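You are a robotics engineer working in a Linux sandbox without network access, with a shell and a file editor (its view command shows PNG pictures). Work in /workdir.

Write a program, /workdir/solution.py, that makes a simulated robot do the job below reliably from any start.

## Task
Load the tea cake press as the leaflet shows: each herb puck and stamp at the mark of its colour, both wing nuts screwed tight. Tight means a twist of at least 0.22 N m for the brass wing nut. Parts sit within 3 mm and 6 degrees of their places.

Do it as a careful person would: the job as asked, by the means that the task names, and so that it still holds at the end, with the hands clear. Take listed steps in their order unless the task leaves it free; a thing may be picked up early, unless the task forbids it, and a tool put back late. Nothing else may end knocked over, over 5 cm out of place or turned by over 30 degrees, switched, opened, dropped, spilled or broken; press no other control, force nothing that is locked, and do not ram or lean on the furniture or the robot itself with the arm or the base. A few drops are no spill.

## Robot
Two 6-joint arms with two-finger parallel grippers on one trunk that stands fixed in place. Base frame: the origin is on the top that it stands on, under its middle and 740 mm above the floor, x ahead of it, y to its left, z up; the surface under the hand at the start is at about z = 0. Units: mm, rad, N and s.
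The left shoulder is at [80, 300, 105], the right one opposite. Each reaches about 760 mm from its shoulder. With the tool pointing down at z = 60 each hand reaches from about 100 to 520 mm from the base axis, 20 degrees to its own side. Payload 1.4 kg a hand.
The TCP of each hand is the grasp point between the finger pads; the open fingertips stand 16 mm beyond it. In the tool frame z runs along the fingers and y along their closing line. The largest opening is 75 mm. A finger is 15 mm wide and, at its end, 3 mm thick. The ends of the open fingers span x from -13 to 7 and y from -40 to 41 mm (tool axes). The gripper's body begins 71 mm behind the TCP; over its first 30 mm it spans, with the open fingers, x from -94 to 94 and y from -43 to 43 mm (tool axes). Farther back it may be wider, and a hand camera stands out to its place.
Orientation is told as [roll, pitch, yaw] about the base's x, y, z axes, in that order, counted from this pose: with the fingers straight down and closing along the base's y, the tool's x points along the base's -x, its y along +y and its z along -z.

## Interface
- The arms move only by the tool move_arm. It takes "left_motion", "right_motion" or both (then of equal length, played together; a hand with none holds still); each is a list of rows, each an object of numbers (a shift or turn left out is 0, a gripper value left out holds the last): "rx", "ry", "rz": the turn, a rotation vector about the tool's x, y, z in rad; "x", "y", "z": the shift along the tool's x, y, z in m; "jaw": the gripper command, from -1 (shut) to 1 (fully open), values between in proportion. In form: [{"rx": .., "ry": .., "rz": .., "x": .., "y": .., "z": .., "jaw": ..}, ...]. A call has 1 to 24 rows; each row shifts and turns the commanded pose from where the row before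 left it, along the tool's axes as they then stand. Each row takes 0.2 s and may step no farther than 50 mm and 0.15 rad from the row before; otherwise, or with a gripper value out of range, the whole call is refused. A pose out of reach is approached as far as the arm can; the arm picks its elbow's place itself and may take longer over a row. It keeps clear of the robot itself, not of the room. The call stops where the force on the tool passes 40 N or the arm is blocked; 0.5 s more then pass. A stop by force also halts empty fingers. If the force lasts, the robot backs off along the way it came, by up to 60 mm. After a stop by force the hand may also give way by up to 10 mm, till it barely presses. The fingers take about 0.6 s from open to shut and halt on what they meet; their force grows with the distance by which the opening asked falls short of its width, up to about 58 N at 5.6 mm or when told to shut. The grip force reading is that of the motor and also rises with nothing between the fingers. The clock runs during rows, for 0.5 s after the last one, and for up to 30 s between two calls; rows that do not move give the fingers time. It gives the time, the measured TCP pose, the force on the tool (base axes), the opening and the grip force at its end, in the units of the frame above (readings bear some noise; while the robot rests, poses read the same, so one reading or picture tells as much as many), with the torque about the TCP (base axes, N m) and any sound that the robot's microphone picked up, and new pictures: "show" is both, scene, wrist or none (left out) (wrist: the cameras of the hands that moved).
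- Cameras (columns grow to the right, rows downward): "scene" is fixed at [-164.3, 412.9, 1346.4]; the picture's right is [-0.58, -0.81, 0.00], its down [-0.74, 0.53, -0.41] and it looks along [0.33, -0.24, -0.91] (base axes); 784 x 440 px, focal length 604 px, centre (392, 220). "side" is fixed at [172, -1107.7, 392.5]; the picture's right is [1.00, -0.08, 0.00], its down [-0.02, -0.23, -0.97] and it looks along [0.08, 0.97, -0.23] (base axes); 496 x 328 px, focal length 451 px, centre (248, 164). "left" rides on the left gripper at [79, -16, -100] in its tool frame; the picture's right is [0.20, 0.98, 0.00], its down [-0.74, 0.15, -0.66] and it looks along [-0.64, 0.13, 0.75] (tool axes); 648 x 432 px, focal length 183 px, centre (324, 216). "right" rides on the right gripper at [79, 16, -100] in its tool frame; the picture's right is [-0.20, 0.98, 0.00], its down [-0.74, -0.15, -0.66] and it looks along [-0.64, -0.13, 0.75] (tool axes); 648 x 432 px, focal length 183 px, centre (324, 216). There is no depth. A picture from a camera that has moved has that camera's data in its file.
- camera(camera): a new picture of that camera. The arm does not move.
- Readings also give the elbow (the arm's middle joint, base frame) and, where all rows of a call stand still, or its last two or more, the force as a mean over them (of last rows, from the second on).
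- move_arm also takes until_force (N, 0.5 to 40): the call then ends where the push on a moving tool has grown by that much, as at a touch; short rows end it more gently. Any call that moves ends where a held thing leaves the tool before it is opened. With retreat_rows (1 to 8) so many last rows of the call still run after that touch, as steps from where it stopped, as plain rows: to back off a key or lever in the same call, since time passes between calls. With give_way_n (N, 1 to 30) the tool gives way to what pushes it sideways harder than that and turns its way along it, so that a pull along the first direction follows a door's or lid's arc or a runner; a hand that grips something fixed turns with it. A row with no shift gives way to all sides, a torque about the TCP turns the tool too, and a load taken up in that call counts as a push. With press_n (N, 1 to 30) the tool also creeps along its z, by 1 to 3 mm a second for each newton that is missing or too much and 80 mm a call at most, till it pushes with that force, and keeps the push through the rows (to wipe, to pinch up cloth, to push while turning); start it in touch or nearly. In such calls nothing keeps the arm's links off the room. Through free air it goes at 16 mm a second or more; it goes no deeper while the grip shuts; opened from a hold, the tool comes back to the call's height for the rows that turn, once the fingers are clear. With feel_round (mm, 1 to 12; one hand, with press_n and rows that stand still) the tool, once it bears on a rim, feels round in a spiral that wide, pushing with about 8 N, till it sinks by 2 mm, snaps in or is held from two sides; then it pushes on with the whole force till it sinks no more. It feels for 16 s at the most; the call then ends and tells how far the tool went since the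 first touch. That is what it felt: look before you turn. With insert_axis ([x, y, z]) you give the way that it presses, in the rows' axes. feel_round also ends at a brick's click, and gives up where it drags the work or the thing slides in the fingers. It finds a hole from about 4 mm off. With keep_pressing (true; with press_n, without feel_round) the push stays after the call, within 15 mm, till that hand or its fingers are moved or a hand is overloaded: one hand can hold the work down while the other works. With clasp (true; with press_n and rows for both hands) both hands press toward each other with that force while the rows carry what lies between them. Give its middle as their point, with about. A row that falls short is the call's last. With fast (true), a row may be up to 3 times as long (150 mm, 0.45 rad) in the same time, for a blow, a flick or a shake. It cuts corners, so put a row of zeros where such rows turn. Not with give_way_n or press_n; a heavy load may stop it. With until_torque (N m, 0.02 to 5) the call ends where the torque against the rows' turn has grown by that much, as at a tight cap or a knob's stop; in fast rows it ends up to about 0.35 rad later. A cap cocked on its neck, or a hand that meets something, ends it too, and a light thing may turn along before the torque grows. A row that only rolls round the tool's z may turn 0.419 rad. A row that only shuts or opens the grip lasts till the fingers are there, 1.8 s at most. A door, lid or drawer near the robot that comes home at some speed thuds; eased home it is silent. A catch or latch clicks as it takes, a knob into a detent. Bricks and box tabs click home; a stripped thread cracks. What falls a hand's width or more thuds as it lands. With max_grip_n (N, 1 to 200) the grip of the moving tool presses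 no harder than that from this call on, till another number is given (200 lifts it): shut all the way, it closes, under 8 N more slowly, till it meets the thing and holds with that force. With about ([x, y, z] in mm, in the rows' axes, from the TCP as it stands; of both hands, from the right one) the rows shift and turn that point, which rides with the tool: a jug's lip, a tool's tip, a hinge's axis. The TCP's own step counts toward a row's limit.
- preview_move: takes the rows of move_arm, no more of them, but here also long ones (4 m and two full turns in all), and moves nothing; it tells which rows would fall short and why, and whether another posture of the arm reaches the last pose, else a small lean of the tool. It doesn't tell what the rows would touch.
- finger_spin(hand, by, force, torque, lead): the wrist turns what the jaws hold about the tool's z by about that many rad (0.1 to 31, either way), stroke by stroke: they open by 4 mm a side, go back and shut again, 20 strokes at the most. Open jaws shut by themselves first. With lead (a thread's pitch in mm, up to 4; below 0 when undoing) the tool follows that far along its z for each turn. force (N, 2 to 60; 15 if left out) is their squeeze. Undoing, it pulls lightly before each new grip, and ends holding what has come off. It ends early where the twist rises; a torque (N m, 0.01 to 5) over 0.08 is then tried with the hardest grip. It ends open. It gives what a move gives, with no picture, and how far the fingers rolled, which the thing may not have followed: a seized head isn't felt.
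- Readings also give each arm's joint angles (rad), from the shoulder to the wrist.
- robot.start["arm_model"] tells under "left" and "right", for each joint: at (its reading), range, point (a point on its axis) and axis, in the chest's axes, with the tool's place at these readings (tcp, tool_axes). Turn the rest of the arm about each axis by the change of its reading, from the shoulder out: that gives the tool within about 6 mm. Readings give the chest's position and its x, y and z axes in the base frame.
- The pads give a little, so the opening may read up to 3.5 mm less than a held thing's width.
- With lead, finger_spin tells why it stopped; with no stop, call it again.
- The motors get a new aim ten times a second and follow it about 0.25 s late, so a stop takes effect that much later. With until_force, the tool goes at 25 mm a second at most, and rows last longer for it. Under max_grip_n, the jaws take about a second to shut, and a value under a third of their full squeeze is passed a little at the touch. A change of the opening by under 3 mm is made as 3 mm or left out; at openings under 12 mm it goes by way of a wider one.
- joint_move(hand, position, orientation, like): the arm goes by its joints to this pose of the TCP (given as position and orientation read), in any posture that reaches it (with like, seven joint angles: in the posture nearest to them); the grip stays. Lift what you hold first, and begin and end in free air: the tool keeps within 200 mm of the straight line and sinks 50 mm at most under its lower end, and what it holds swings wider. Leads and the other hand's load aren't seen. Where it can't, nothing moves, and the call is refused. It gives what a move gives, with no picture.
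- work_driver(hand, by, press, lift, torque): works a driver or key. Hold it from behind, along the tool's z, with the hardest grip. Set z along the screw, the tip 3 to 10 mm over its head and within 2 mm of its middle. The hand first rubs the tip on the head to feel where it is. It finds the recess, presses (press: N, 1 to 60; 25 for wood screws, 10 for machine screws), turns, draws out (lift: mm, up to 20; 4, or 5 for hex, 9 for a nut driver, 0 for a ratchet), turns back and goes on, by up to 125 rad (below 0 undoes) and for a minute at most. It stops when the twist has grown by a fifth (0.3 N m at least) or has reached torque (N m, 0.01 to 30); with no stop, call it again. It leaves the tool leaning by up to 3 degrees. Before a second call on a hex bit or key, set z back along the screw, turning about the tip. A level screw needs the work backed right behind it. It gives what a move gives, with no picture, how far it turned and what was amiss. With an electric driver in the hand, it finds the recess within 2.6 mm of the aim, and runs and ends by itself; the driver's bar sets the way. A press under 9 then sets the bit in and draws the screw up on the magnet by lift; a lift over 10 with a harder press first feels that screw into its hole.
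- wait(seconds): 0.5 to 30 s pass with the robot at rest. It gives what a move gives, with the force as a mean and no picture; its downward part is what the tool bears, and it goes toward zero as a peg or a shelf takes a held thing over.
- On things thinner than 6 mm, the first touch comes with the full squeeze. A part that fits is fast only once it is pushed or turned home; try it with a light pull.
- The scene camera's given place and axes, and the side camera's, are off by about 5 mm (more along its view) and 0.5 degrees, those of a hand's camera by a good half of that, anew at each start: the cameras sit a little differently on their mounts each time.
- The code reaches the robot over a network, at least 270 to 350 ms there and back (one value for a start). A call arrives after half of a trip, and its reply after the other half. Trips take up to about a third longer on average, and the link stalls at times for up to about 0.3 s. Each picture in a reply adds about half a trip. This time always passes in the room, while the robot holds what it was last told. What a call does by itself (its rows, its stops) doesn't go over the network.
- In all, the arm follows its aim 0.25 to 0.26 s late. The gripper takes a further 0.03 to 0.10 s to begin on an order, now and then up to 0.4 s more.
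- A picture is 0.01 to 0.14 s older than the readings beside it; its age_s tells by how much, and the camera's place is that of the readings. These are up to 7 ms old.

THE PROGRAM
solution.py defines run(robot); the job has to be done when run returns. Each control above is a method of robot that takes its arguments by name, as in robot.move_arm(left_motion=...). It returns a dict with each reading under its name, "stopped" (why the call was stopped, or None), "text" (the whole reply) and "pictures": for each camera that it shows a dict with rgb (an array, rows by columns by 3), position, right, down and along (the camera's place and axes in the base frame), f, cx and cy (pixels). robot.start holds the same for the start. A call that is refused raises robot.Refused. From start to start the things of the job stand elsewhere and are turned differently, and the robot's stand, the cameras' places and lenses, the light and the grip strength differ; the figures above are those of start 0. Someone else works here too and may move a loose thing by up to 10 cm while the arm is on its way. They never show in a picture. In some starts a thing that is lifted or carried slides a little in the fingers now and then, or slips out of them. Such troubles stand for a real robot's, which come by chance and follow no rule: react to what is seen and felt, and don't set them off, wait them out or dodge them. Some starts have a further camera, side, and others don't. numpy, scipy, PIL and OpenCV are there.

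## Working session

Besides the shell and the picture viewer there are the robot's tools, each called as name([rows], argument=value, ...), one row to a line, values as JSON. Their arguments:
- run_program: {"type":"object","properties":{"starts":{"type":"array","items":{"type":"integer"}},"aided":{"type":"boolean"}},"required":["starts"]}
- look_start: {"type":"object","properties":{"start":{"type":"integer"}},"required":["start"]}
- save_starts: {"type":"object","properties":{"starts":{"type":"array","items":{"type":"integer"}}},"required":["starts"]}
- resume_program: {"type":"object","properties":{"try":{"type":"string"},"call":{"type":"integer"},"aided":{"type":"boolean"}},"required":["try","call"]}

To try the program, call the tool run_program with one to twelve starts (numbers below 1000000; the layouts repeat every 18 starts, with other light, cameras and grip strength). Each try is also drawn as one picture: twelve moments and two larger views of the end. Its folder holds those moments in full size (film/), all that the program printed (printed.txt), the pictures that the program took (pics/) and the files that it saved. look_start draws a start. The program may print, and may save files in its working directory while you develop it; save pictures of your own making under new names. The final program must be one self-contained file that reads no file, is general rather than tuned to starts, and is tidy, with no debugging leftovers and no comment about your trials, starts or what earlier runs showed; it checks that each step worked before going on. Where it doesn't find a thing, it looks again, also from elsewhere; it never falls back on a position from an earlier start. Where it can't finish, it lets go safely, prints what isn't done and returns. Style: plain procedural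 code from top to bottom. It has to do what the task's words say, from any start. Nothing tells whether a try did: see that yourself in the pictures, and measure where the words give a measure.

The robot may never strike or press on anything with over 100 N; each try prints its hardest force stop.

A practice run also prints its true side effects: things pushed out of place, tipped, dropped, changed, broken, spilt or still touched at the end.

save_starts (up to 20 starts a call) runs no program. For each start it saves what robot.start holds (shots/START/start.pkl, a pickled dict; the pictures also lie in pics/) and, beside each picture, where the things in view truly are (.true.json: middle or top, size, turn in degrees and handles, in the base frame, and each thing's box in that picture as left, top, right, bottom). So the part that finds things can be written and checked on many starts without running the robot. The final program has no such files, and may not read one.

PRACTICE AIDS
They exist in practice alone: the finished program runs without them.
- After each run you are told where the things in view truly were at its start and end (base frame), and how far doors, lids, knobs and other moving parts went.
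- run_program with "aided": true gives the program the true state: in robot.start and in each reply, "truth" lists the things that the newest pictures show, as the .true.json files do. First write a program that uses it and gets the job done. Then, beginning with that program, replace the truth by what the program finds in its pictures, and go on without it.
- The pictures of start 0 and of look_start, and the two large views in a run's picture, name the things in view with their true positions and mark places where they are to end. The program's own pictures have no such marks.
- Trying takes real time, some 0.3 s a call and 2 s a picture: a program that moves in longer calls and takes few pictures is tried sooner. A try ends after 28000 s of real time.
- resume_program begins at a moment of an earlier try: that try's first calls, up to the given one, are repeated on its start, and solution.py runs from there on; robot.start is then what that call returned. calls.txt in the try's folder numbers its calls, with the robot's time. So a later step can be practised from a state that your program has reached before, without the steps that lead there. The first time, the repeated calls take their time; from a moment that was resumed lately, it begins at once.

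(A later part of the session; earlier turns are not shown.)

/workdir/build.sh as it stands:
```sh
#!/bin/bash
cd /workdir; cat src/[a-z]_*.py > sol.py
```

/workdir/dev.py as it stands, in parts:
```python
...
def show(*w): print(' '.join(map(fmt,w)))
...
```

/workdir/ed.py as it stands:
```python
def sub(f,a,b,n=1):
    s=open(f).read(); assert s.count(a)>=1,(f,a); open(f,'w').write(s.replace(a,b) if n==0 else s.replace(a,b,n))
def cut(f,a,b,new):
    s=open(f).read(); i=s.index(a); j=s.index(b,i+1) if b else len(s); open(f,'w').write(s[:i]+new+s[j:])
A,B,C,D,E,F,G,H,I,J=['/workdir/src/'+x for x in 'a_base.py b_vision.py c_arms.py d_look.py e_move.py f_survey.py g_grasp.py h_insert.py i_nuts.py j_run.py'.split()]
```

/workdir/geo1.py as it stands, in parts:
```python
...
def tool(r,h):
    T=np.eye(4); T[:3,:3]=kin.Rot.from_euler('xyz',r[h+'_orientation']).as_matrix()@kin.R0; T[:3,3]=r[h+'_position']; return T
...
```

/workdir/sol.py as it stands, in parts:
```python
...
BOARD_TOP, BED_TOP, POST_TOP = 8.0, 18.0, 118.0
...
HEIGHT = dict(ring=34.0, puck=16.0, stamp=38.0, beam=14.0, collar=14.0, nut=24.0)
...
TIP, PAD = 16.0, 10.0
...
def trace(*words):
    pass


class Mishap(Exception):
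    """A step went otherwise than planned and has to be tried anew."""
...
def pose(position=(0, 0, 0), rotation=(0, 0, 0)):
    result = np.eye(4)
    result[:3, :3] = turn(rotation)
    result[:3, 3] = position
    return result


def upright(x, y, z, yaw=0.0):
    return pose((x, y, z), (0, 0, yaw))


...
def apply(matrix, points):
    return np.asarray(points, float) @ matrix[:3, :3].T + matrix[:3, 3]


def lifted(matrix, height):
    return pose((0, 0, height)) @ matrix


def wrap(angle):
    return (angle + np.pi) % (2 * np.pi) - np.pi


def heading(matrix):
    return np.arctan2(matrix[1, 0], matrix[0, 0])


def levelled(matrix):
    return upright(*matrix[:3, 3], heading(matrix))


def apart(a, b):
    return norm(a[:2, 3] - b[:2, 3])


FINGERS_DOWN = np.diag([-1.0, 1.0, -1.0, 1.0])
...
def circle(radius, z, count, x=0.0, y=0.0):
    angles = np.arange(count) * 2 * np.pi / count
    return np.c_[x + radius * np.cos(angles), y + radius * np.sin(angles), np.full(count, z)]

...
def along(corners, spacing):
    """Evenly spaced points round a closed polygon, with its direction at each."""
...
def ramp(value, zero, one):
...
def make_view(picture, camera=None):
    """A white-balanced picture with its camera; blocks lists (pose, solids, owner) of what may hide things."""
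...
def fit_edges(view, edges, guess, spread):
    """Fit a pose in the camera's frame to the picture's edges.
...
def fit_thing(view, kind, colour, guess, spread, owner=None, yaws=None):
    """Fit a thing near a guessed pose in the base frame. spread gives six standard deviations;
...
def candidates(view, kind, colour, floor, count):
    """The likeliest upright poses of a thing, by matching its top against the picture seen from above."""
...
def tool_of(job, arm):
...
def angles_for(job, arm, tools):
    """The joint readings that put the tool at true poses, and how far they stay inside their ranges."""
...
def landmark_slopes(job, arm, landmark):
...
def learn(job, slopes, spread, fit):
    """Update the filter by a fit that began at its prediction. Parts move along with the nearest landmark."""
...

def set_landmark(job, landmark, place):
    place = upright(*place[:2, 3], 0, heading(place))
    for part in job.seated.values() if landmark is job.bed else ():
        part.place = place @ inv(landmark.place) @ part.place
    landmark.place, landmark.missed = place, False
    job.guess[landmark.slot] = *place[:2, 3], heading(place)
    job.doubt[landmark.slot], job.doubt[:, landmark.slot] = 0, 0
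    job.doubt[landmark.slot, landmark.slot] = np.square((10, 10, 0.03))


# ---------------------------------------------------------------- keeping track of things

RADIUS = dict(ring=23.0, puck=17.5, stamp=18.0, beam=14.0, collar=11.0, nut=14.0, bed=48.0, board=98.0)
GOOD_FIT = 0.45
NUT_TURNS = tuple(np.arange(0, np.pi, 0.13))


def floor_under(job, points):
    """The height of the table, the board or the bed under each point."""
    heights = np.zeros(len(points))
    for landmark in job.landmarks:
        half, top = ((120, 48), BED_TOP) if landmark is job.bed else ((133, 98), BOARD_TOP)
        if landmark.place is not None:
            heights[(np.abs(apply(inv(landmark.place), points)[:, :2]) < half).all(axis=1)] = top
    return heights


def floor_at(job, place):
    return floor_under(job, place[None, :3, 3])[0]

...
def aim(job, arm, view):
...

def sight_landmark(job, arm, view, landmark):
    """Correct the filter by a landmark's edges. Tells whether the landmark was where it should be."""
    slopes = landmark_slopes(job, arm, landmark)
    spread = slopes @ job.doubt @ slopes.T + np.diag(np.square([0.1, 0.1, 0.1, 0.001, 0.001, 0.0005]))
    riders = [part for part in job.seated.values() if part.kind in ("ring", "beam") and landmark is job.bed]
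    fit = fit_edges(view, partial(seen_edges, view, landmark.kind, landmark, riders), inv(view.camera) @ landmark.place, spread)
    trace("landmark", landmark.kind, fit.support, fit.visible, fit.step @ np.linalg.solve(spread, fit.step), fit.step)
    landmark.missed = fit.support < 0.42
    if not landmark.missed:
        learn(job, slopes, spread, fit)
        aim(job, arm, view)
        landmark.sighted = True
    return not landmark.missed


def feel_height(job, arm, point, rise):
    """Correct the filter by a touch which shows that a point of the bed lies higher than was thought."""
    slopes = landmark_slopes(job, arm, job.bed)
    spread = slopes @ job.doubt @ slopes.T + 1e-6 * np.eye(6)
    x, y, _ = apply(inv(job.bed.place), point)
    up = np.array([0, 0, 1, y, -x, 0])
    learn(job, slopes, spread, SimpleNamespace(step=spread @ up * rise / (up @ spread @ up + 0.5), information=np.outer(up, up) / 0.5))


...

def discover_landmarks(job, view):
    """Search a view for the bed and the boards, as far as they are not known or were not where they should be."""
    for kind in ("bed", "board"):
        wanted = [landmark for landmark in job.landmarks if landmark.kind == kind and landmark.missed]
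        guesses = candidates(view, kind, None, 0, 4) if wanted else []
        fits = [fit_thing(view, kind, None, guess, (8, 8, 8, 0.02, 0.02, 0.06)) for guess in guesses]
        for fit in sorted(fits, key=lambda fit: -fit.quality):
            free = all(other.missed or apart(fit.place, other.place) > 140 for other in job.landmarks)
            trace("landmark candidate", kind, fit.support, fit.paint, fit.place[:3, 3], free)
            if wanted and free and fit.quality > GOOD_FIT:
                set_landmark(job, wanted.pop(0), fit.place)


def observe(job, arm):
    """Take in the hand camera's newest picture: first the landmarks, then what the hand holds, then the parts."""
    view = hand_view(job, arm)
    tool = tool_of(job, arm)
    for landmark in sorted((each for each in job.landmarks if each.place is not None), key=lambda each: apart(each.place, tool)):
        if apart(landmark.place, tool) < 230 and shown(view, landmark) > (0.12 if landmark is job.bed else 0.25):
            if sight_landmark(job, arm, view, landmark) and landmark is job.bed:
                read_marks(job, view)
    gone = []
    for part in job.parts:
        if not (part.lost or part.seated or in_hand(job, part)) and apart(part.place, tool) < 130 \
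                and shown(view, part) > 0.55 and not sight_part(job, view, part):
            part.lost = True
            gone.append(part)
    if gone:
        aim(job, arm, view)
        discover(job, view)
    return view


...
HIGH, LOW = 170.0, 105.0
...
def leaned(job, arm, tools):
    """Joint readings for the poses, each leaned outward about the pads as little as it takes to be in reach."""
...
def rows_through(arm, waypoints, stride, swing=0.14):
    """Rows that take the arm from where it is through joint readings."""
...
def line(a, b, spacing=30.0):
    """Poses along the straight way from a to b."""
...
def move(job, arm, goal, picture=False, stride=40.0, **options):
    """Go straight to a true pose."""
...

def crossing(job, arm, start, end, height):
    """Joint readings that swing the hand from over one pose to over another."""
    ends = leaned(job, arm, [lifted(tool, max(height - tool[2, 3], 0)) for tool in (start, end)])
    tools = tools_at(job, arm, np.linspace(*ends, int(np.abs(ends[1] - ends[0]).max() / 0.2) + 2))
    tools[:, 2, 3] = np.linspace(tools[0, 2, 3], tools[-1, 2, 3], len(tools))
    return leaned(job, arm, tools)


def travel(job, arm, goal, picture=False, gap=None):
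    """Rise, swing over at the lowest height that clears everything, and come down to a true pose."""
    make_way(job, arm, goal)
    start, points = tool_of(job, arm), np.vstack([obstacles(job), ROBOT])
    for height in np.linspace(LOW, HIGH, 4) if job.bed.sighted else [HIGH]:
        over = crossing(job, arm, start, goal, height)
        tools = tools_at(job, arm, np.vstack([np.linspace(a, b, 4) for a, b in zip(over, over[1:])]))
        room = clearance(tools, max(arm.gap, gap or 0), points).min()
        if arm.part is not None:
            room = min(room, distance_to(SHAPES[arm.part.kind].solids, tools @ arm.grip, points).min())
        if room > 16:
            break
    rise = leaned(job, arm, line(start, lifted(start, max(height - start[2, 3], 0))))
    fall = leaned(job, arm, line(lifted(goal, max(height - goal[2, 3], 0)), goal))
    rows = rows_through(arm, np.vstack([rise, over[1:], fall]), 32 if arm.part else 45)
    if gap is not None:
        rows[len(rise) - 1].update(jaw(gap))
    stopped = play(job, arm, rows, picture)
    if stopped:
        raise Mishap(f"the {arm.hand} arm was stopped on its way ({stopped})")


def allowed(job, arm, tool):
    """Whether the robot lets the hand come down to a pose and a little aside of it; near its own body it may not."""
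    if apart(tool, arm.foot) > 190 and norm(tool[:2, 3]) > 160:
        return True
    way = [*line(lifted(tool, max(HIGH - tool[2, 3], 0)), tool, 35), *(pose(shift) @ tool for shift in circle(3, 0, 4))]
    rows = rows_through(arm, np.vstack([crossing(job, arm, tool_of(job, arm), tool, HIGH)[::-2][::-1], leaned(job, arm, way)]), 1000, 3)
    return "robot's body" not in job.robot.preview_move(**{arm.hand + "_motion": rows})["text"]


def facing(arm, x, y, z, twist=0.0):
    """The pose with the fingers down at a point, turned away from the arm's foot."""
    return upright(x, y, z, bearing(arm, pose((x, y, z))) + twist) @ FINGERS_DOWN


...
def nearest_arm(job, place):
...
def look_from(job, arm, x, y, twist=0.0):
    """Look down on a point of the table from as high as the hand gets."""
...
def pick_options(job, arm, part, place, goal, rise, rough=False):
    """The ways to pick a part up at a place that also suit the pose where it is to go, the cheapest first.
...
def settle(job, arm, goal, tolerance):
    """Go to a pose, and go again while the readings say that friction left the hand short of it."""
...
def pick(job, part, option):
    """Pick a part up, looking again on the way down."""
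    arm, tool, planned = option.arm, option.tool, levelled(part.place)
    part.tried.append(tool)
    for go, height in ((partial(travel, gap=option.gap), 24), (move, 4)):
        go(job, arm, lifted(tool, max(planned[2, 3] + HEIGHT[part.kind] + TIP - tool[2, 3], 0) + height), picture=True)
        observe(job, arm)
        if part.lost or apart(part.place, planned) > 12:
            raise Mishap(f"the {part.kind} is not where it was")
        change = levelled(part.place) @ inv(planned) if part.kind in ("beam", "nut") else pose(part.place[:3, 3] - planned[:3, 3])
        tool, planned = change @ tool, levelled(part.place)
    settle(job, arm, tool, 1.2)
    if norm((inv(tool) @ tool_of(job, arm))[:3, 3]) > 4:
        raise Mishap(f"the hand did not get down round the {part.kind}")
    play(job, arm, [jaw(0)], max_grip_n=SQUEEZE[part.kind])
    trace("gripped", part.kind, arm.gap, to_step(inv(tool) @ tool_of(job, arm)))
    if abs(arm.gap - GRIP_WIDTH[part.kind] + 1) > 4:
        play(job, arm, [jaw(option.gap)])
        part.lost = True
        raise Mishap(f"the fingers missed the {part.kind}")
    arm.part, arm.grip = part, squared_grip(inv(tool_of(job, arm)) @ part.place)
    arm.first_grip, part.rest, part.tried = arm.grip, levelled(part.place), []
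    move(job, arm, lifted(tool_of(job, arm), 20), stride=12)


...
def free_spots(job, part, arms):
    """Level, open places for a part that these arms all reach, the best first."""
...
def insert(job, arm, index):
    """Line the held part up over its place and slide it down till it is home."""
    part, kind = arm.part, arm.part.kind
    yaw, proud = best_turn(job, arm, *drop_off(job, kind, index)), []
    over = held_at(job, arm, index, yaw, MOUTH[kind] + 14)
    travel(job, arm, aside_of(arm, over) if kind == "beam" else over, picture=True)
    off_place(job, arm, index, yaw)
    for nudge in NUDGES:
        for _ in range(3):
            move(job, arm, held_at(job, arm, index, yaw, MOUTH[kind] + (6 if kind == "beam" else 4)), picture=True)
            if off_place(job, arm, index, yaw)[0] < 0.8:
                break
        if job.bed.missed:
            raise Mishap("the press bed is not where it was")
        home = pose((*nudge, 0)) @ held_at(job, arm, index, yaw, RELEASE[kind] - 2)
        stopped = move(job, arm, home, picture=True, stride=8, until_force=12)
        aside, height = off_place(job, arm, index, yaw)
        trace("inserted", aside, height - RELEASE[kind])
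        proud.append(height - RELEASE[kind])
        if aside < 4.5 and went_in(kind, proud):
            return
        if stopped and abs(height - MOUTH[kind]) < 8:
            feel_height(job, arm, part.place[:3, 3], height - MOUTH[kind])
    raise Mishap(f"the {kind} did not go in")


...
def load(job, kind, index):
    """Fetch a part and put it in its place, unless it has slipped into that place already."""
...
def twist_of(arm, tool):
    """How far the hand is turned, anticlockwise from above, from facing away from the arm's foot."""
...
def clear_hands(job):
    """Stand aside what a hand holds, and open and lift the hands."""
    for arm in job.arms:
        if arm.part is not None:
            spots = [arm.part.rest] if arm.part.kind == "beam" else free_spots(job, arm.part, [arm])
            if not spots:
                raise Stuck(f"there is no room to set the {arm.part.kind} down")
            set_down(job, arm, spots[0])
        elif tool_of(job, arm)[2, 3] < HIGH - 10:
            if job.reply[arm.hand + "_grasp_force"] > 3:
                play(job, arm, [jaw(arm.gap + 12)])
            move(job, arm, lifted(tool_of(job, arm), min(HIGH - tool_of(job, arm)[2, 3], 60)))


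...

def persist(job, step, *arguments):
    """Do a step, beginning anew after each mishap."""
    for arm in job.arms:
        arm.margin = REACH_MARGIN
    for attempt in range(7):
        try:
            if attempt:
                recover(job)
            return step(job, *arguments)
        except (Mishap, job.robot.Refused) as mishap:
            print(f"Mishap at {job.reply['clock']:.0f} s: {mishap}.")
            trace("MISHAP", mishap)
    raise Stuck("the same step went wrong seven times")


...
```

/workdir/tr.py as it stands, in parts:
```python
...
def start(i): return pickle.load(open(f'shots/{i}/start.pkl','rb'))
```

```bash
cd /workdir; awk '$1>=115 && $1<=124' runs/025_start44/trace.txt | cut -c1-190; echo; awk '$1>=150 && $1<=160' runs/025_start44/trace.txt | cut -c1-190
```

```text
115 > move_arm right 24  [194.8 -460.2 172.9] F [-0.7 1.0 -1.0] Mz 0.03 gap 35.00 0.00 
116 > move_arm right 1  [194.8 -460.3 172.9] F [-0.5 0.6 -0.1] Mz -0.01 gap 35.00 0.10 
117 > move_arm left 24  [273.8 -146.6 109.4] F [2.5 5.2 1.7] Mz 0.37 gap 46.00 2.50 
118 > move_arm left 2  [274.9 -149.2 91.8] F [2.0 5.4 0.1] Mz 0.38 gap 46.00 3.10 
118 landmark board 0.89 0.72 21.77 [-6.1 19.2 3.3 | 0.0 0.3 -1.3]
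118 part stamp green 0.76 0.95 1.00 [-0.2 -3.1 -2.0 | -1.1 2.6 0.3]
118 part nut None 0.74 1.00 0.68 [-0.2 0.3 0.4 | 0.3 -0.2 -1.3]
119 > move_arm left 3  [256.4 -160.2 74.2] F [8.4 -0.4 7.9] Mz 0.63 gap 46.40 5.20 
119 landmark board 0.31 0.78 1.56 [-1.7 0.9 0.3 | -0.1 0.2 -0.2]
119 part stamp green 0.02 0.35 1.00 [-1.6 1.1 -0.2 | -0.2 0.1 -0.2]
119 part collar None 0.03 0.00 1.00 [7.4 -2.0 -0.0 | 0.1 0.2 0.8]
119 part nut None 0.12 0.56 0.95 [-2.6 2.4 0.3 | -0.9 -0.4 0.9]
119 candidate collar None 0.88 1.00 1.00 [146.4 -230.3 7.0] True True 0.71
119 candidate stamp green 0.76 0.97 0.94 [243.2 -154.4 7.5] True True 1.00
119 candidate nut None 0.73 1.00 0.69 [154.4 -143.9 8.3] True True 1.00
119 candidate nut None 0.53 0.64 0.82 [183.7 -317.6 7.6] False False 1.00
119 candidate nut None 0.24 0.96 0.96 [186.4 -298.0 9.8] False False 1.00
119 MISHAP the stamp is not where it was
120 > move_arm left 1  [247.2 -159.0 70.4] F [3.3 5.4 3.1] Mz 0.41 gap 58.50 3.60 
121 > move_arm left 2  [238.9 -153.1 124.9] F [1.6 -3.0 -0.1] Mz 0.04 gap 58.10 0.10 
121 plans 1.58
122 > move_arm left 4  [231.7 -161.0 90.5] F [1.2 -4.7 0.6] Mz -0.03 gap 45.20 0.00 
122 landmark board 0.42 0.79 12.12 [-6.4 3.5 2.2 | -0.1 0.8 -0.1]
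122 part stamp green 0.76 0.95 1.00 [-0.6 -1.1 2.4 | -0.3 -0.3 -0.4]
122 part collar None 0.90 1.00 1.00 [0.2 -3.6 1.3 | -0.2 -0.2 -0.2]
122 part nut None 0.78 1.00 1.00 [0.3 2.5 1.4 | 0.0 0.6 1.4]
123 > move_arm left 2  [231.5 -160.8 73.5] F [2.2 -2.8 0.8] Mz -0.02 gap 45.20 0.20 
123 landmark board 0.55 0.79 32.23 [-4.9 12.8 -0.0 | 0.5 0.6 -1.2]
123 part stamp green 0.20 0.64 1.00 [5.4 3.8 0.2 | 0.2 0.2 0.5]
123 part collar None 0.91 1.00 1.00 [11.0 4.4 -0.4 | 0.0 -0.3 -0.4]
123 part nut None 0.09 0.68 1.00 [2.6 -2.5 0.1 | 0.9 0.6 -0.7]
123 candidate nut None 0.78 1.00 1.00 [161.9 -143.0 10.0] True True 1.00
123 candidate stamp green 0.73 0.94 1.00 [251.2 -150.2 10.9] True True 1.00
124 > move_arm left 2  [231.8 -162.5 48.2] F [-0.3 2.3 0.0] Mz -0.02 gap 45.20 0.00 

151 plans 2.46
152 > move_arm right 13  [156.8 -234.4 62.1] F [1.5 -0.3 1.7] Mz 0.05 gap 39.90 0.00 
152 landmark board 0.34 0.75 6.80 [-5.4 2.0 -2.0 | 0.4 0.8 -0.5]
152 part collar None 0.05 0.39 1.00 [5.8 -1.4 0.7 | 0.1 0.3 -0.3]
152 part nut None 0.04 0.02 0.85 [-3.7 -2.7 0.6 | 0.3 0.2 1.3]
152 part nut None 0.04 0.00 1.00 [-2.4 -3.0 0.8 | 0.8 -0.1 -1.0]
152 candidate nut None 0.75 0.87 1.00 [167.3 -321.8 8.7] True True 1.00
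152 candidate collar None 0.68 0.85 1.00 [241.0 -372.3 8.4] True True 0.72
152 candidate collar None 0.22 0.97 1.00 [222.7 -0.6 2.7] True False 0.96
152 MISHAP the collar is not where it was
153 > move_arm right 3  [156.9 -233.5 122.8] F [0.4 -1.2 -2.4] Mz 0.02 gap 39.90 0.10 
153 plans 2.34
154 > move_arm right 11  [246.5 -367.7 62.5] F [0.7 0.0 0.8] Mz -0.01 gap 39.90 0.00 
154 landmark board 0.48 0.50 18.41 [-7.3 1.8 -3.0 | 0.7 1.1 -1.1]
154 part collar None 0.78 1.00 1.00 [-3.3 4.6 -0.8 | 1.1 -0.4 -0.4]
154 part collar None 0.17 0.96 0.96 [6.5 -4.4 1.8 | 0.2 0.0 0.1]
154 part nut None 0.80 1.00 0.61 [-0.4 2.9 -0.8 | -0.1 -0.7 -0.0]
155 > move_arm right 2  [242.3 -369.1 45.2] F [0.3 -0.8 1.8] Mz -0.03 gap 39.90 0.00  right hand out of reach, approached as far as the arm can: row 1 (row 1: the arm would meet the robot's 
155 landmark board 0.42 0.55 19.11 [-3.3 -4.1 1.7 | -0.7 0.7 0.2]
155 part collar None 0.70 1.00 1.00 [-0.2 -0.6 -0.1 | 0.2 -0.8 0.1]
155 part nut None 0.75 1.00 0.89 [-0.4 -0.0 -0.2 | -0.2 -0.9 -0.3]
156 > move_arm right 2  [242.2 -368.9 43.5] F [-0.2 0.8 0.1] Mz 0.01 gap 39.90 0.00  right hand out of reach, approached as far as the arm can: row 1 (row 1: the arm would meet the robot's b
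156 MISHAP the hand did not get down round the collar
157 > move_arm right 2  [242.4 -370.2 100.5] F [0.0 0.7 -1.7] Mz -0.07 gap 39.90 0.10 
158 plans 2.45
159 > move_arm right 9  [241.2 -373.7 63.7] F [1.0 -0.3 0.9] Mz 0.00 gap 39.90 0.10 
159 landmark board 0.43 0.79 19.99 [-6.1 -4.9 2.8 | -0.9 0.7 -0.0]
159 part collar None 0.72 1.00 1.00 [-5.8 4.2 -3.0 | 0.1 0.2 2.9]
159 part nut None 0.15 0.61 1.00 [-1.3 0.8 -0.8 | 0.2 0.0 -2.1]
159 candidate nut None 0.73 1.00 1.00 [158.3 -316.5 5.4] True True 0.89
160 > move_arm right 2  [238.1 -370.5 41.0] F [0.7 0.0 0.3] Mz 0.01 gap 39.90 0.10 
160 landmark board 0.46 0.67 1.73 [-0.7 -0.5 -0.3 | -0.3 0.1 -0.0]
160 part collar None 0.70 1.00 1.00 [2.2 0.2 -0.2 | 0.3 -0.1 -0.3]
160 part nut None 0.75 1.00 1.00 [0.9 -0.8 0.3 | -0.1 -0.2 0.4]
```

```bash
cd /workdir; python - <<'E'
import glob,numpy as np
R={'bed':[],'board':[]}
for run in sorted(glob.glob('runs/025_*')+glob.glob('runs/022_*')):
    if run.endswith('44'): continue
    for l in open(run+'/trace.txt'):
        w=l.replace('[',' ').replace(']',' ').split()
        if len(w)>3 and w[1]=='landmark' and w[2] in R:
            s,v,m=map(float,w[3:6]); st=list(map(float,w[6:9])); R[w[2]].append((s,v,m,np.hypot(*st[:2])))
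            if (m>22 or s<0.5): print(run[5:],l.strip())
for k,v in R.items():
    v=np.array(v); print(k,len(v)); print(np.percentile(v,[0.5,2,10,50,90,98,99.5],axis=0).round(2).T)
E
```

```text
022_start37 136 landmark bed 0.63 0.38 22.12 [1.0 0.2 -0.7 | 0.1 -0.6 0.3]
022_start40 146 landmark bed 0.74 0.43 29.00 [1.0 -2.8 -1.5 | -0.9 -0.4 0.4]
022_start40 158 landmark board 0.90 0.47 24.94 [1.2 0.2 2.0 | -0.2 -0.3 0.0]
022_start40 273 landmark bed 0.77 0.16 28.45 [-2.1 -3.7 -1.4 | -0.1 0.1 -0.2]
022_start41 197 landmark board 0.72 0.65 27.12 [0.1 -1.2 2.0 | -0.1 0.3 0.2]
022_start43 117 landmark bed 0.63 0.55 58.35 [2.7 -1.8 -1.1 | -0.4 -0.5 -0.3]
022_start43 152 landmark bed 0.68 0.42 22.71 [0.0 -0.7 0.0 | -0.2 -0.5 -0.2]
025_start49 263 landmark bed 0.67 0.23 30.30 [-1.4 -0.4 -0.1 | 0.2 -0.2 -0.2]
025_start49 269 landmark bed 0.69 0.24 25.30 [-1.1 -0.5 -1.9 | 0.1 0.0 -0.2]
025_start50 179 landmark board 0.70 0.91 25.79 [-0.1 1.8 1.1 | -0.2 0.1 -0.3]
025_start50 256 landmark board 0.96 0.68 28.95 [-0.8 -1.8 -0.1 | -0.1 0.1 -0.2]
025_start51 134 landmark bed 0.40 0.81 3.74 [1.7 -3.2 0.5 | -0.6 -0.2 -0.1]
025_start53 107 landmark board 0.95 0.64 23.80 [0.7 4.0 -6.9 | 0.6 -0.7 -0.1]
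025_start54 137 landmark bed 0.46 0.30 25.90 [0.3 1.3 -2.0 | 0.1 -0.2 -0.0]
025_start54 138 landmark bed 0.35 0.29 7.27 [0.2 0.7 -0.6 | 0.0 0.0 -0.1]
025_start54 252 landmark board 0.81 0.88 26.49 [0.0 1.8 2.2 | 0.2 0.4 -0.4]
025_start57 94 landmark board 0.84 0.51 58.96 [-0.2 2.5 -0.1 | 0.3 0.1 0.5]
025_start57 95 landmark board 0.85 0.51 28.54 [-0.1 1.6 0.0 | 0.2 0.1 0.2]
025_start57 96 landmark board 0.88 0.51 24.08 [-0.1 1.3 -0.3 | 0.1 0.1 0.2]
025_start57 127 landmark board 0.98 0.63 22.45 [0.1 1.4 1.2 | 1.1 0.8 -0.2]
025_start59 125 landmark bed 0.47 0.87 11.10 [-0.7 1.1 0.3 | 0.6 0.2 -0.1]
025_start65 200 landmark bed 0.40 0.13 1.69 [0.2 0.2 -0.2 | 0.0 0.0 0.0]
bed 1814
[[ 0.54  0.6   0.66  0.75  0.86  0.92  0.95]
 [ 0.14  0.15  0.23  0.44  0.67  0.81  0.95]
 [ 0.12  0.22  0.52  1.88  6.41 12.59 21.48]
 [ 0.    0.1   0.22  0.67  1.7   3.82 10.37]]
board 788
[[ 0.66  0.72  0.78  0.96  0.99  0.99  1.  ]
 [ 0.26  0.27  0.32  0.53  0.81  0.92  0.97]
 [ 0.07  0.16  0.47  2.18  8.67 18.57 26.53]
 [ 0.    0.1   0.2   0.88  3.2  13.54 19.84]]
```

```bash
cd /workdir; python - <<'E'
import pickle,sol
from sol import *
from dev import *
L=pickle.load(open('runs/025_start65/log.pkl','rb'))
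job=pickle.loads(L[-1]['job']); arm=job.arms[1]; print(arm.limits)
for p in job.parts:
    if p.kind=='nut': show(p.place[:3,3],np.degrees(heading(p.place)),p.lost,p.seated,p.place[:3,2]*100)
for pitch in (-0.24,0,0.12,0.24,0.36):
    o=[]
    for z in (20,50,80,110,140,170):
        rs=np.arange(50,260,5)
        T=np.array([facing(arm,60+r,-300,z)@pose(rotation=(0,pitch,0)) for r in rs])
        T=np.array([upright(60+r,-300,z)@pose(rotation=(0,pitch,0))@FINGERS_DOWN for r in rs])
        q,room=angles_for(job,arm,T); ok=room>0.015
        m=np.minimum(q-arm.limits[:,0],arm.limits[:,1]-q)
        o.append(f"z{z}: {rs[ok].min() if ok.any() else '-'}..{rs[ok].max() if ok.any() else '-'} j{np.nan_to_num(m[0],nan=9).argmin()}")
    print(pitch,*o,sep='  ')
E
awk '$1>=305' runs/025_start65/trace.txt | cut -c1-170 | head -40
```

```text
[[-2.58  3.02]
 [-1.54  2.06]
 [ 0.03  3.05]
 [-1.54  1.54]
 [ 0.03  3.11]
 [-2.06  2.06]]
[277.6 98.2 106.7] 47.82 False True [0.0 0.0 100.0]
[149.0 -269.5 -2.0] 34.58 False False [-7.1 -5.3 99.6]
-0.24  z20: 50..255 j3  z50: 50..255 j3  z80: 50..255 j3  z110: 50..255 j3  z140: 75..255 j3  z170: 105..255 j3
0  z20: 50..255 j3  z50: 50..255 j3  z80: 50..255 j3  z110: 60..255 j3  z140: 100..255 j3  z170: 175..255 j3
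0.12  z20: 50..255 j3  z50: 50..255 j3  z80: 50..255 j3  z110: 65..255 j3  z140: 125..255 j3  z170: -..- j3
0.24  z20: 50..255 j3  z50: 50..255 j3  z80: 50..255 j3  z110: 75..255 j3  z140: -..- j3  z170: -..- j3
0.36  z20: 50..255 j3  z50: 50..255 j3  z80: 50..255 j3  z110: 95..205 j3  z140: -..- j3  z170: -..- j3
305 MISHAP the right arm cannot reach there
310 plans inf
311 MISHAP the right arm cannot reach there
316 plans inf
317 MISHAP the right arm cannot reach there
318 > move_arm left 4  [185.4 464.2 173.1] F [-1.8 -1.0 -1.7] Mz 0.00 gap 74.90 0.00 
319 > move_arm right 18  [181.4 -468.0 176.1] F [0.3 -0.1 -0.3] Mz 0.01 gap 74.50 0.00 
```

```bash
cd /workdir; cat > t_x.py <<'E'
import pickle,sol
from sol import *
from dev import *
L=pickle.load(open('runs/025_start65/log.pkl','rb'))
job=pickle.loads([r for r in L if r['call'][0]==306][0]['job']); arm=job.arms[1]
part=[p for p in job.parts if p.kind=='nut'][1]
spot=free_spots(job,part,job.arms)[0]; show(spot[:3,3])
O=pick_options(job,arm,part,part.place,spot,25,True)
for o in O[:60:3]:
    res='ok'
    try: crossing(job, arm, tool_of(job, arm), o.tool, HIGH)
    except Mishap: res='cross'
    try: leaned(job,arm,line(lifted(o.tool,HIGH-o.tool[2,3]),o.tool,35))
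    except Mishap: res+=' down'
    show(o.cost,o.way[0],np.degrees(o.way[1]),'twist',np.degrees(twist_of(arm,o.tool)),o.gap,o.tool[2,3],res)
print(len(O))
show(tool_of(job,arm)[:3,3],arm.angles)
E
python t_x.py; grep -n "candidate nut" runs/025_start65/trace.txt | tail -8; awk '$1>=296 && $1<=304' runs/025_start65/trace.txt | cut -c1-170
```

```text
[254.0 -36.0 8.0]
2.50 0.00 20.00 twist 35.78 30.00 17.53 ok
3.67 0.00 230.00 twist -114.22 39.00 17.53 cross down
4.11 0.12 220.00 twist -123.61 30.00 17.46 cross down
4.13 0.12 230.00 twist -113.55 39.00 17.46 cross down
4.35 0.12 30.00 twist 45.26 30.00 17.46 cross
4.48 0.00 40.00 twist 55.78 30.00 17.53 cross
4.68 0.00 40.00 twist 55.78 39.00 17.53 cross
4.99 -0.12 230.00 twist -114.88 39.00 17.46 cross down
5.05 0.36 10.00 twist 24.88 30.00 21.39 cross
5.32 -0.12 30.00 twist 46.31 30.00 21.96 ok
5.37 0.12 40.00 twist 55.18 30.00 17.46 cross
5.52 0.24 20.00 twist 34.95 30.00 17.24 cross
5.54 0.24 20.00 twist 34.95 30.00 21.74 cross
5.62 -0.12 0.00 twist 15.98 30.00 26.46 ok
5.68 0.00 350.00 twist 5.78 30.00 26.53 ok
5.78 -0.12 220.00 twist -124.82 30.00 17.46 cross down
5.85 0.00 0.00 twist 15.78 39.00 26.53 ok
5.92 0.00 10.00 twist 25.78 39.00 26.53 ok
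5.99 0.00 230.00 twist -114.22 39.00 22.03 cross down
6.01 0.12 10.00 twist 25.47 30.00 26.46 ok
601
[204.4 -193.5 167.8] [0.6 -0.2 1.8 | 86.4 89.4 -0.0]
24:1 candidate nut None 0.27 1.00 1.00 [284.9 440.5 7.9] False True 0.76
37:2 candidate nut None 0.71 1.00 1.00 [207.7 -86.3 7.5] True True 1.00
42:4 candidate nut None 0.20 0.72 0.91 [186.2 139.6 17.1] False True 0.98
357:92 candidate nut None 0.23 0.95 1.00 [159.1 -257.2 9.4] True True 0.71
370:94 candidate nut None 0.37 0.99 0.96 [151.5 -270.7 1.0] True True 0.75
948:275 candidate nut None 0.61 1.00 1.00 [149.0 -269.5 -2.0] True True 0.93
298 plans inf
299 MISHAP the right arm cannot reach there
304 plans inf
```

```bash
cd /workdir; python - <<'E'
from ed import *
sub(E,'''def crossing(job, arm, start, end, height):
    """Joint readings that swing the hand from over one pose to over another."""
    ends = leaned(job, arm, [lifted(tool, max(height - tool[2, 3], 0)) for tool in (start, end)])
''','''def climb(arm, tool, height):
    """Poses from this one up to a height. Close to its foot, an arm gets up there only farther out."""
    offset, rise = tool[:2, 3] - arm.foot[:2, 3], max(height - tool[2, 3], 0)
    ups = np.linspace(0, rise, int(rise / 30) + 2)
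    outs = (ups > 0) * np.maximum((60 + 70 * ramp(tool[2, 3] + ups, 90, HIGH)) / norm(offset) - 1, 0)
    return [pose((*out * offset, up)) @ tool for out, up in zip(outs, ups)]


def crossing(job, arm, start, end, height):
    """Joint readings that swing the hand from over one pose to over another."""
    ends = leaned(job, arm, [climb(arm, tool, height)[-1] for tool in (start, end)])
''')
sub(E,'''    rise = leaned(job, arm, line(start, lifted(start, max(height - start[2, 3], 0))))
    fall = leaned(job, arm, line(lifted(goal, max(height - goal[2, 3], 0)), goal))
''','''    rise, fall = leaned(job, arm, climb(arm, start, height)[1:]), leaned(job, arm, climb(arm, goal, height)[-2::-1])
''')
cut(E,"    if apart(tool, arm.foot) > 190","def facing",'''    if apart(tool, arm.foot) > 260 and norm(tool[:2, 3]) > 220:
        return True
    try:
        down = leaned(job, arm, climb(arm, tool, HIGH)[-2::-1] + [pose(shift) @ tool for shift in circle(3, 0, 4)])
        rows = rows_through(arm, np.vstack([crossing(job, arm, tool_of(job, arm), tool, HIGH)[::-2][::-1], down]), 1000, 3)
        return "robot's body" not in job.robot.preview_move(**{arm.hand + "_motion": rows})["text"]
    except (Mishap, job.robot.Refused):
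        return False


''')
sub(J,"move(job, arm, lifted(tool_of(job, arm), min(HIGH - tool_of(job, arm)[2, 3], 60)))","move(job, arm, climb(arm, tool_of(job, arm), min(tool_of(job, arm)[2, 3] + 60, HIGH))[-1])")
# landmarks that move
cut(C,"def set_landmark",None,'''def set_landmark(job, landmark, place):
    """Enter a landmark at a new place; what stands on it has gone along."""
    place = upright(*place[:2, 3], 0, heading(place))
    if landmark.place is not None:
        if landmark.kind == "board" and abs(wrap(heading(place) - heading(landmark.place))) > np.pi / 2:
            place = place @ upright(0, 0, 0, np.pi)
        for part in job.parts:
            if part.place is not None and stands_on(landmark, part.place[None, :3, 3])[0]:
                part.place = place @ inv(landmark.place) @ part.place
    landmark.place, landmark.missed = place, False
    job.guess[landmark.slot] = *place[:2, 3], heading(place)
    job.doubt[landmark.slot], job.doubt[:, landmark.slot] = 0, 0
    job.doubt[landmark.slot, landmark.slot] = np.square((10, 10, 0.03))


def stands_on(landmark, points):
    return (np.abs(apply(inv(landmark.place), points)[:, :2]) < ((120, 48) if landmark.kind == "bed" else (133, 98))).all(axis=1)
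''')
sub(D,'''        half, top = ((120, 48), BED_TOP) if landmark is job.bed else ((133, 98), BOARD_TOP)
        if landmark.place is not None:
            heights[(np.abs(apply(inv(landmark.place), points)[:, :2]) < half).all(axis=1)] = top
''','''        if landmark.place is not None:
            heights[stands_on(landmark, points)] = BED_TOP if landmark is job.bed else BOARD_TOP
''')
cut(D,"def sight_landmark","def feel_height",'''def fit_landmark(job, arm, view, landmark):
    """Fit a landmark's edges within what the filter leaves in doubt."""
    aim(job, arm, view)
    slopes = landmark_slopes(job, arm, landmark)
    spread = slopes @ job.doubt @ slopes.T + np.diag(np.square([0.1, 0.1, 0.1, 0.001, 0.001, 0.0005]))
    riders = [part for part in job.seated.values() if part.kind in ("ring", "beam") and landmark is job.bed]
    fit = fit_edges(view, partial(seen_edges, view, landmark.kind, landmark, riders), inv(view.camera) @ landmark.place, spread)
    fit.slopes, fit.spread, fit.surprise = slopes, spread, fit.step @ np.linalg.solve(spread, fit.step)
    trace("landmark", landmark.kind, fit.support, fit.visible, fit.surprise, fit.step)
    return fit


def sight_landmark(job, arm, view, landmark):
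    """Correct the filter by a landmark's edges. Someone may have moved it: then it is entered anew.
    Tells whether it was seen."""
    fit = fit_landmark(job, arm, view, landmark)
    if fit.support < SUPPORT[landmark.kind] + 0.1:
        guesses = [guess for guess in landmark_fits(view, landmark.kind, landmark) if apart(guess.place, landmark.place) < 130]
        if guesses and guesses[0].support > fit.support + 0.12:
            set_landmark(job, landmark, guesses[0].place)
            fit = fit_landmark(job, arm, view, landmark)
    elif fit.surprise > 12 and norm(fit.step[:2]) > 5:
        set_landmark(job, landmark, landmark.place)
        fit = fit_landmark(job, arm, view, landmark)
    landmark.missed = fit.support < SUPPORT[landmark.kind]
    if not landmark.missed:
        learn(job, fit.slopes, fit.spread, fit)
        aim(job, arm, view)
        landmark.sighted = True
    return not landmark.missed


''')
sub(D,"GOOD_FIT = 0.45\n","GOOD_FIT = 0.45\nSUPPORT = dict(bed=0.42, board=0.6)\n")
cut(D,"def discover_landmarks","def observe",'''def landmark_fits(view, kind, owner=None):
    """The good fits of a bed or a board anywhere in a view, the best first."""
    fits = [fit_thing(view, kind, None, guess, (8, 8, 8, 0.02, 0.02, 0.06), owner) for guess in candidates(view, kind, None, 0, 4)]
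    for fit in fits:
        trace("landmark candidate", kind, fit.support, fit.paint, fit.quality, fit.place[:3, 3])
    return sorted((fit for fit in fits if fit.quality > GOOD_FIT), key=lambda fit: -fit.quality)


def discover_landmarks(job, view):
    """Search a view for the bed and the boards, as far as they are not known or were not where they should be."""
    for kind in dict.fromkeys(landmark.kind for landmark in job.landmarks if landmark.missed):
        for fit in landmark_fits(view, kind):
            wanted = [landmark for landmark in job.landmarks if landmark.kind == kind and landmark.missed
                      and (landmark.place is None or apart(fit.place, landmark.place) < 160)]
            if wanted and all(other.missed or apart(fit.place, other.place) > 140 for other in job.landmarks):
                set_landmark(job, wanted[0], fit.place)


''')
cut(J,"    if job.bed.missed:","def persist",'''    for landmark in job.landmarks:
        if landmark.missed and landmark.place is not None:
            look_from(job, nearest_arm(job, landmark.place), *landmark.place[:2, 3])
        if landmark.missed and landmark.place is not None:
            discover_landmarks(job, make_view(job.robot.camera(camera="scene")["pictures"]["scene"]))
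            look_from(job, nearest_arm(job, landmark.place), *landmark.place[:2, 3])


''')
cut(G,"    for go, height in","    settle(job, arm, tool, 1.2)",'''    for look, go in enumerate([partial(travel, gap=option.gap)] + [move] * 4):
        go(job, arm, lifted(tool, max(planned[2, 3] + HEIGHT[part.kind] + TIP - tool[2, 3], 0) + (4 if look else 24)), picture=True)
        observe(job, arm)
        shift = apart(part.place, planned)
        if part.lost or shift > 12:
            raise Mishap(f"the {part.kind} is not where it was")
        change = levelled(part.place) @ inv(planned) if part.kind in ("beam", "nut") else pose(part.place[:3, 3] - planned[:3, 3])
        tool, planned = change @ tool, levelled(part.place)
        if look and shift < 3.5:
            break
''')
E
./build.sh
for s in 49 52 53 59 65; do grep MISHAP runs/025_start$s/trace.txt | head -3 | sed "s/^/$s: /"; done
awk '$1>=262 && $1<=272' runs/025_start49/trace.txt | cut -c1-170
```

```text
49: 262 MISHAP the right arm cannot reach there
52: 185 MISHAP the fingers missed the nut
53: 42 MISHAP the puck is not where it was
53: 44 MISHAP the puck is not where it was
53: 99 MISHAP the stamp did not go in
59: 178 MISHAP the nut did not go in
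65: 92 MISHAP the stamp is not where it was
65: 129 MISHAP the stamp slipped out of the fingers
65: 156 MISHAP the beam slipped out of the fingers
262 > move_arm right 1  [145.0 136.0 137.7] F [4.0 1.7 7.7] Mz 0.06 gap 18.50 53.70 
262 TRUTH collar [102.4 0.2 92.0] tilt 0 yaw -161.00
262 TRUTH nut [101.8 1.1 115.0] tilt 0 yaw 134.00
262 MISHAP the right arm cannot reach there
263 > move_arm right 20  [294.3 -94.3 41.4] F [-3.1 -2.0 -1.5] Mz -0.01 gap 18.50 54.00 
263 landmark board 0.97 0.68 11.43 [2.1 3.4 1.0 | 0.7 0.2 -0.1]
263 landmark bed 0.67 0.23 30.30 [-1.4 -0.4 -0.1 | 0.2 -0.2 -0.2]
263 held nut 0.51 1.00 0.66 [-0.5 -0.1 -0.8 | -0.1 0.9 0.2]
264 > move_arm right 2 {'until_force': 12} [294.6 -95.1 31.4] F [0.1 -0.5 5.8] Mz 0.06 gap 18.50 54.10 
265 > move_arm right 1  [294.4 -95.5 30.3] F [0.2 -0.5 2.5] Mz -0.02 gap 32.50 0.10 
266 > move_arm right 2  [294.6 -95.3 57.3] F [-1.4 -0.7 -2.7] Mz 0.02 gap 32.50 0.00 
266 plans 0.78
267 > move_arm right 17  [198.6 -453.3 173.9] F [1.3 -1.1 0.5] Mz -0.02 gap 32.50 0.00 
268 > move_arm left 24  [296.4 -107.4 99.1] F [2.4 -6.3 2.3] Mz -0.03 gap 40.30 0.00 
269 > move_arm left 2  [297.5 -106.9 81.5] F [1.8 -4.4 1.7] Mz 0.04 gap 40.30 0.10 
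269 landmark board 0.99 0.62 3.58 [-0.3 0.8 3.5 | -0.1 0.2 -0.0]
269 landmark bed 0.69 0.24 25.30 [-1.1 -0.5 -1.9 | 0.1 0.0 -0.2]
269 part nut None 0.69 1.00 1.00 [-1.4 0.7 0.1 | 0.5 -0.5 1.5]
270 > move_arm left 2  [294.1 -107.3 60.1] F [3.0 -3.5 0.7] Mz 0.00 gap 40.30 0.20 
270 landmark board 0.98 0.52 10.32 [-0.9 2.6 0.9 | -0.0 -0.0 -0.2]
270 landmark bed 0.75 0.24 16.51 [-0.8 -0.4 -1.4 | 0.0 0.0 -0.1]
270 part nut None 0.64 1.00 1.00 [0.3 -0.1 -0.4 | -0.1 0.4 -0.7]
271 > move_arm left 2  [290.5 -108.5 34.5] F [2.2 -3.9 1.1] Mz 0.04 gap 40.30 0.10 
272 > move_arm left 1 {'max_grip_n': 58} [290.7 -108.5 34.3] F [-0.4 -0.1 -1.4] Mz -0.01 gap 18.60 54.20 
272 gripped nut 18.60 [0.6 -0.5 0.0 | 0.0 -0.1 -0.2]
```

```bash
cd /workdir; awk '$1>=180 && $1<=186' runs/025_start52/trace.txt | grep -v "landmark\|candidate" | cut -c1-150; echo; python t_ins.py 025_start53 80 99 | cut -c1-230; echo;  python t_ins.py 025_start59 160 178 | cut -c1-230
```

```text
180 > move_arm right 2  [202.6 -286.2 53.1] F [0.9 -0.5 1.2] Mz 0.00 gap 39.30 0.10 
180 part nut None 0.62 1.00 1.00 [-0.1 0.1 -0.2 | 0.3 -0.5 0.1]
181 > move_arm right 2  [205.1 -288.5 28.0] F [0.2 0.5 0.8] Mz -0.03 gap 39.30 0.10 
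182 > move_arm right 1  [204.1 -288.5 26.1] F [-0.2 0.2 0.5] Mz -0.02 gap 39.30 0.10 
183 > move_arm right 1  [204.0 -287.7 26.1] F [0.2 0.5 1.1] Mz -0.05 gap 39.30 0.10 
184 > move_arm right 1 {'max_grip_n': 58} [202.5 -289.7 26.2] F [-0.8 -1.1 1.9] Mz 0.41 gap 25.20 56.40 
184 gripped nut 25.20 [1.0 -2.9 0.8 | 0.2 0.0 -3.0]
185 > move_arm right 1  [202.7 -288.2 26.4] F [0.8 0.6 1.0] Mz 0.02 gap 39.30 0.00 
185 MISHAP the fingers missed the nut
186 > move_arm left 1  [132.2 203.7 171.0] F [-1.9 0.5 -1.9] Mz 0.02 gap 28.50 0.10 

80 r2 z64.3 F[-2.2 -0.7 0.6] g46.0 
81 r2 z44.6 F[0.3 -0.3 1.3] g46.0 
82 r1 z44.2 F[0.3 1.2 0.3] g25.9  gripped stamp 25.90 [0.2 -0.3 -0.5 | 0.0 0.1 -0.3]
83 r2 z62.7 F[0.0 1.0 -2.8] g25.9 
84 l20 z172.1 F[0.5 0.8 1.3] g41.5 
85 r24 z105.2 F[-0.9 0.0 -0.5] g25.8  T[-48.9 -1.1 55.0]t1 bed 0.79/0.56/3.43 h 0.63/0.66 ERR [6.4 0.1 19.7 | -1.2 -2.2 0.4]
86 r2 z100.6 F[2.3 5.5 -0.9] g25.8  T[-53.8 -0.6 49.0]t2 bed 0.81/0.51/2.04 h 0.60/0.52 ERR [0.1 -0.2 13.3 | -0.2 -0.2 -0.1]
87 r3u z89.5 F[1.5 1.3 3.5] g25.8  T[-53.8 -0.6 39.0]t2 bed 0.81/0.49/3.21 h 0.66/0.46 ERR [-0.0 0.1 3.9 | 0.0 -0.5 -0.2] inserted 0.15 3.86
88 r2 z97.1 F[-0.1 -1.0 -1.8] g25.8  T[-54.7 -1.2 46.0]t2 bed 0.82/0.50/2.15 h 0.58/0.50 ERR [-0.9 -0.1 10.7 | -0.2 0.5 0.3]
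89 r2 z101.8 F[-0.1 1.3 -2.1] g25.8  T[-54.7 -1.2 50.0]t2 bed 0.81/0.51/1.43 h 0.64/0.66 ERR [-0.1 -0.2 14.8 | -0.3 -0.1 -0.2]
90 r4u z90.2 F[1.2 1.6 2.7] g25.8  T[-53.8 -0.6 39.0]t3 bed 0.81/0.50/0.65 h 0.66/0.46 ERR [-0.1 0.3 4.4 | 0.4 0.5 -0.0] inserted 0.34 4.39
91 r2 z98.8 F[0.3 -2.2 -1.8] g25.8  T[-52.5 -0.9 48.0]t2 bed 0.79/0.51/3.45 h 0.59/0.51 ERR [0.1 0.6 12.6 | 0.2 0.6 -0.1]
92 r3u z88.7 F[2.2 -0.1 7.6] g25.8  T[-52.5 -0.9 39.0]t2 bed 0.81/0.50/1.56 h 0.67/0.45 ERR [0.1 0.6 3.4 | -0.1 -0.3 0.0] inserted 0.63 3.36
93 r2 z96.9 F[-0.3 -2.4 -0.9] g25.8  T[-53.0 -0.1 46.0]t2 bed 0.82/0.50/1.21 h 0.61/0.51 ERR [0.2 1.1 11.2 | 0.2 0.1 -0.1]
94 r2 z101.1 F[1.1 0.3 -2.1] g25.8  T[-52.5 -0.9 50.0]t2 bed 0.80/0.52/2.21 h 0.64/0.66 ERR [0.5 -0.2 14.4 | -0.4 -0.1 -0.1]
95 r4u z89.1 F[2.3 1.8 6.4] g25.8  T[-53.3 -1.5 39.0]t2 bed 0.81/0.50/2.99 h 0.65/0.45 ERR [-0.2 0.2 3.8 | 0.5 -0.2 -0.0] inserted 0.24 3.80
96 r2 z98.0 F[-1.6 -2.2 -1.2] g25.8  T[-53.3 -1.5 47.0]t2 bed 0.80/0.51/0.95 h 0.59/0.50 ERR [-0.1 -0.2 12.0 | -0.2 -0.3 -0.0]
97 r3u z88.7 F[1.6 2.8 7.3] g25.8  T[-53.3 -1.5 38.0]t2 bed 0.81/0.50/1.26 h 0.62/0.45 ERR [-1.0 0.0 3.5 | 0.2 0.4 -0.1] inserted 0.95 3.53
98 r2 z94.2 F[1.6 2.6 -1.2] g25.8  T[-53.3 -1.5 43.0]t1 bed 0.79/0.50/2.65 h 0.58/0.50 ERR [-0.1 0.1 7.7 | -0.1 -0.4 0.1]
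99 r3u z89.3 F[2.4 2.0 4.2] g25.8  T[-53.3 -1.5 39.0]t2 bed 0.82/0.49/1.11 h 0.59/0.46 ERR [-0.4 0.2 3.8 | 0.2 -0.0 0.1] inserted 0.48 3.83 MISHAP the stamp did not go in

160 r2 z53.1 F[0.2 -1.0 0.6] g39.4 
161 r2 z28.5 F[-0.1 1.1 0.7] g39.4 
162 r1 z28.6 F[0.4 0.2 0.5] g18.7  gripped nut 18.70 [-0.4 0.1 -0.1 | -0.1 0.1 0.2]
163 r2 z47.0 F[-2.7 -0.9 -1.0] g18.7 
164 r22 z153.3 F[-4.1 -4.5 -3.4] g18.7  T[-100.9 -2.3 132.0]t1 bed 0.76/0.18/7.91 h 0.52/0.68 ERR [-1.8 1.7 28.5 | 0.2 0.2 0.5]
165 r2 z140.9 F[3.6 6.1 1.5] g18.7  T[-101.8 -2.7 118.0]t1 bed 0.72/0.17/1.02 h 0.59/0.68 ERR [-0.1 0.5 15.6 | -0.1 -0.4 0.4]
166 r3u z139.8 F[-0.4 -0.1 1.6] g18.7 STOP T[-101.8 -2.7 118.0]t1 bed 0.75/0.18/1.86 h 0.61/0.69 ERR [-0.1 0.4 15.1 | -0.2 -1.4 -0.3] inserted 0.37 6.64
167 r2 z140.2 F[-2.2 -3.0 -1.1] g18.7  T[-102.7 -3.0 118.0]t1 bed 0.76/0.17/1.29 h 0.58/0.68 ERR [0.1 0.1 15.5 | 0.2 0.4 0.0]
168 r3u z140.3 F[3.3 4.1 4.2] g18.7 STOP T[-102.7 -3.0 118.0]t1 bed 0.74/0.17/0.74 h 0.59/0.68 ERR [0.1 0.1 15.3 | 0.2 -0.2 0.1] inserted 0.16 6.75
169 r2 z140.2 F[-1.9 -0.4 -0.9] g18.7  T[-102.7 -3.0 118.0]t1 bed 0.75/0.17/0.95 h 0.56/0.69 ERR [-0.2 -0.1 15.2 | 0.2 -0.1 0.1]
170 r3u z141.1 F[-3.2 -3.8 -2.3] g18.7 STOP T[-102.2 -1.7 120.0]t0 bed 0.74/0.18/0.85 h 0.59/0.68 ERR [-0.6 0.2 16.4 | 0.3 -0.3 0.0] inserted 0.60 7.90
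171 r2 z140.5 F[-1.4 -2.7 -1.9] g18.7  T[-104.0 -2.4 118.0]t1 bed 0.74/0.17/2.98 h 0.60/0.69 ERR [0.4 -1.7 15.6 | -0.8 -0.2 -1.1]
172 r2 z140.4 F[-3.7 -5.3 -2.5] g18.7  T[-101.4 -3.6 119.0]t1 bed 0.74/0.18/3.21 h 0.58/0.69 ERR [0.1 0.9 15.8 | 0.3 0.1 0.4]
173 r2 z141.4 F[0.0 -0.5 -0.2] g18.7  T[-102.7 -3.0 119.0]t1 bed 0.75/0.17/0.96 h 0.61/0.69 ERR [0.2 -0.5 16.7 | -0.4 -0.1 0.0]
174 r3u z140.8 F[-3.7 -3.9 -2.1] g18.7 STOP T[-103.1 -2.1 119.0]t1 bed 0.77/0.18/0.29 h 0.58/0.69 ERR [0.1 -0.4 15.9 | -0.3 -0.9 0.1] inserted 0.44 7.37
175 r2 z139.9 F[-3.6 -5.6 -3.1] g18.7  T[-102.7 -3.0 118.0]t1 bed 0.74/0.18/1.22 h 0.59/0.68 ERR [0.1 -0.1 15.4 | 0.1 -0.0 0.6]
176 r3u z140.5 F[-3.2 -3.8 -1.4] g18.7 STOP T[-102.7 -3.0 119.0]t0 bed 0.75/0.17/1.03 h 0.60/0.68 ERR [0.1 -0.2 16.1 | 0.1 -0.8 0.3] inserted 0.20 7.56
177 r2 z140.1 F[-2.4 -2.3 -2.2] g18.7  T[-102.7 -3.0 118.0]t1 bed 0.76/0.17/1.19 h 0.58/0.69 ERR [0.2 -0.0 15.4 | -0.1 0.2 0.3]
178 r3u z139.4 F[-4.0 -5.4 -3.4] g18.7 STOP T[-102.2 -1.7 118.0]t1 bed 0.76/0.17/1.54 h 0.60/0.68 ERR [-1.0 -0.0 14.5 | 0.0 -0.6 0.2] inserted 0.95 6.00 MISHAP the nut did not go in
```

```bash
cd /workdir; python t_view.py 025_start59 165
```

```text
(no output)
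```

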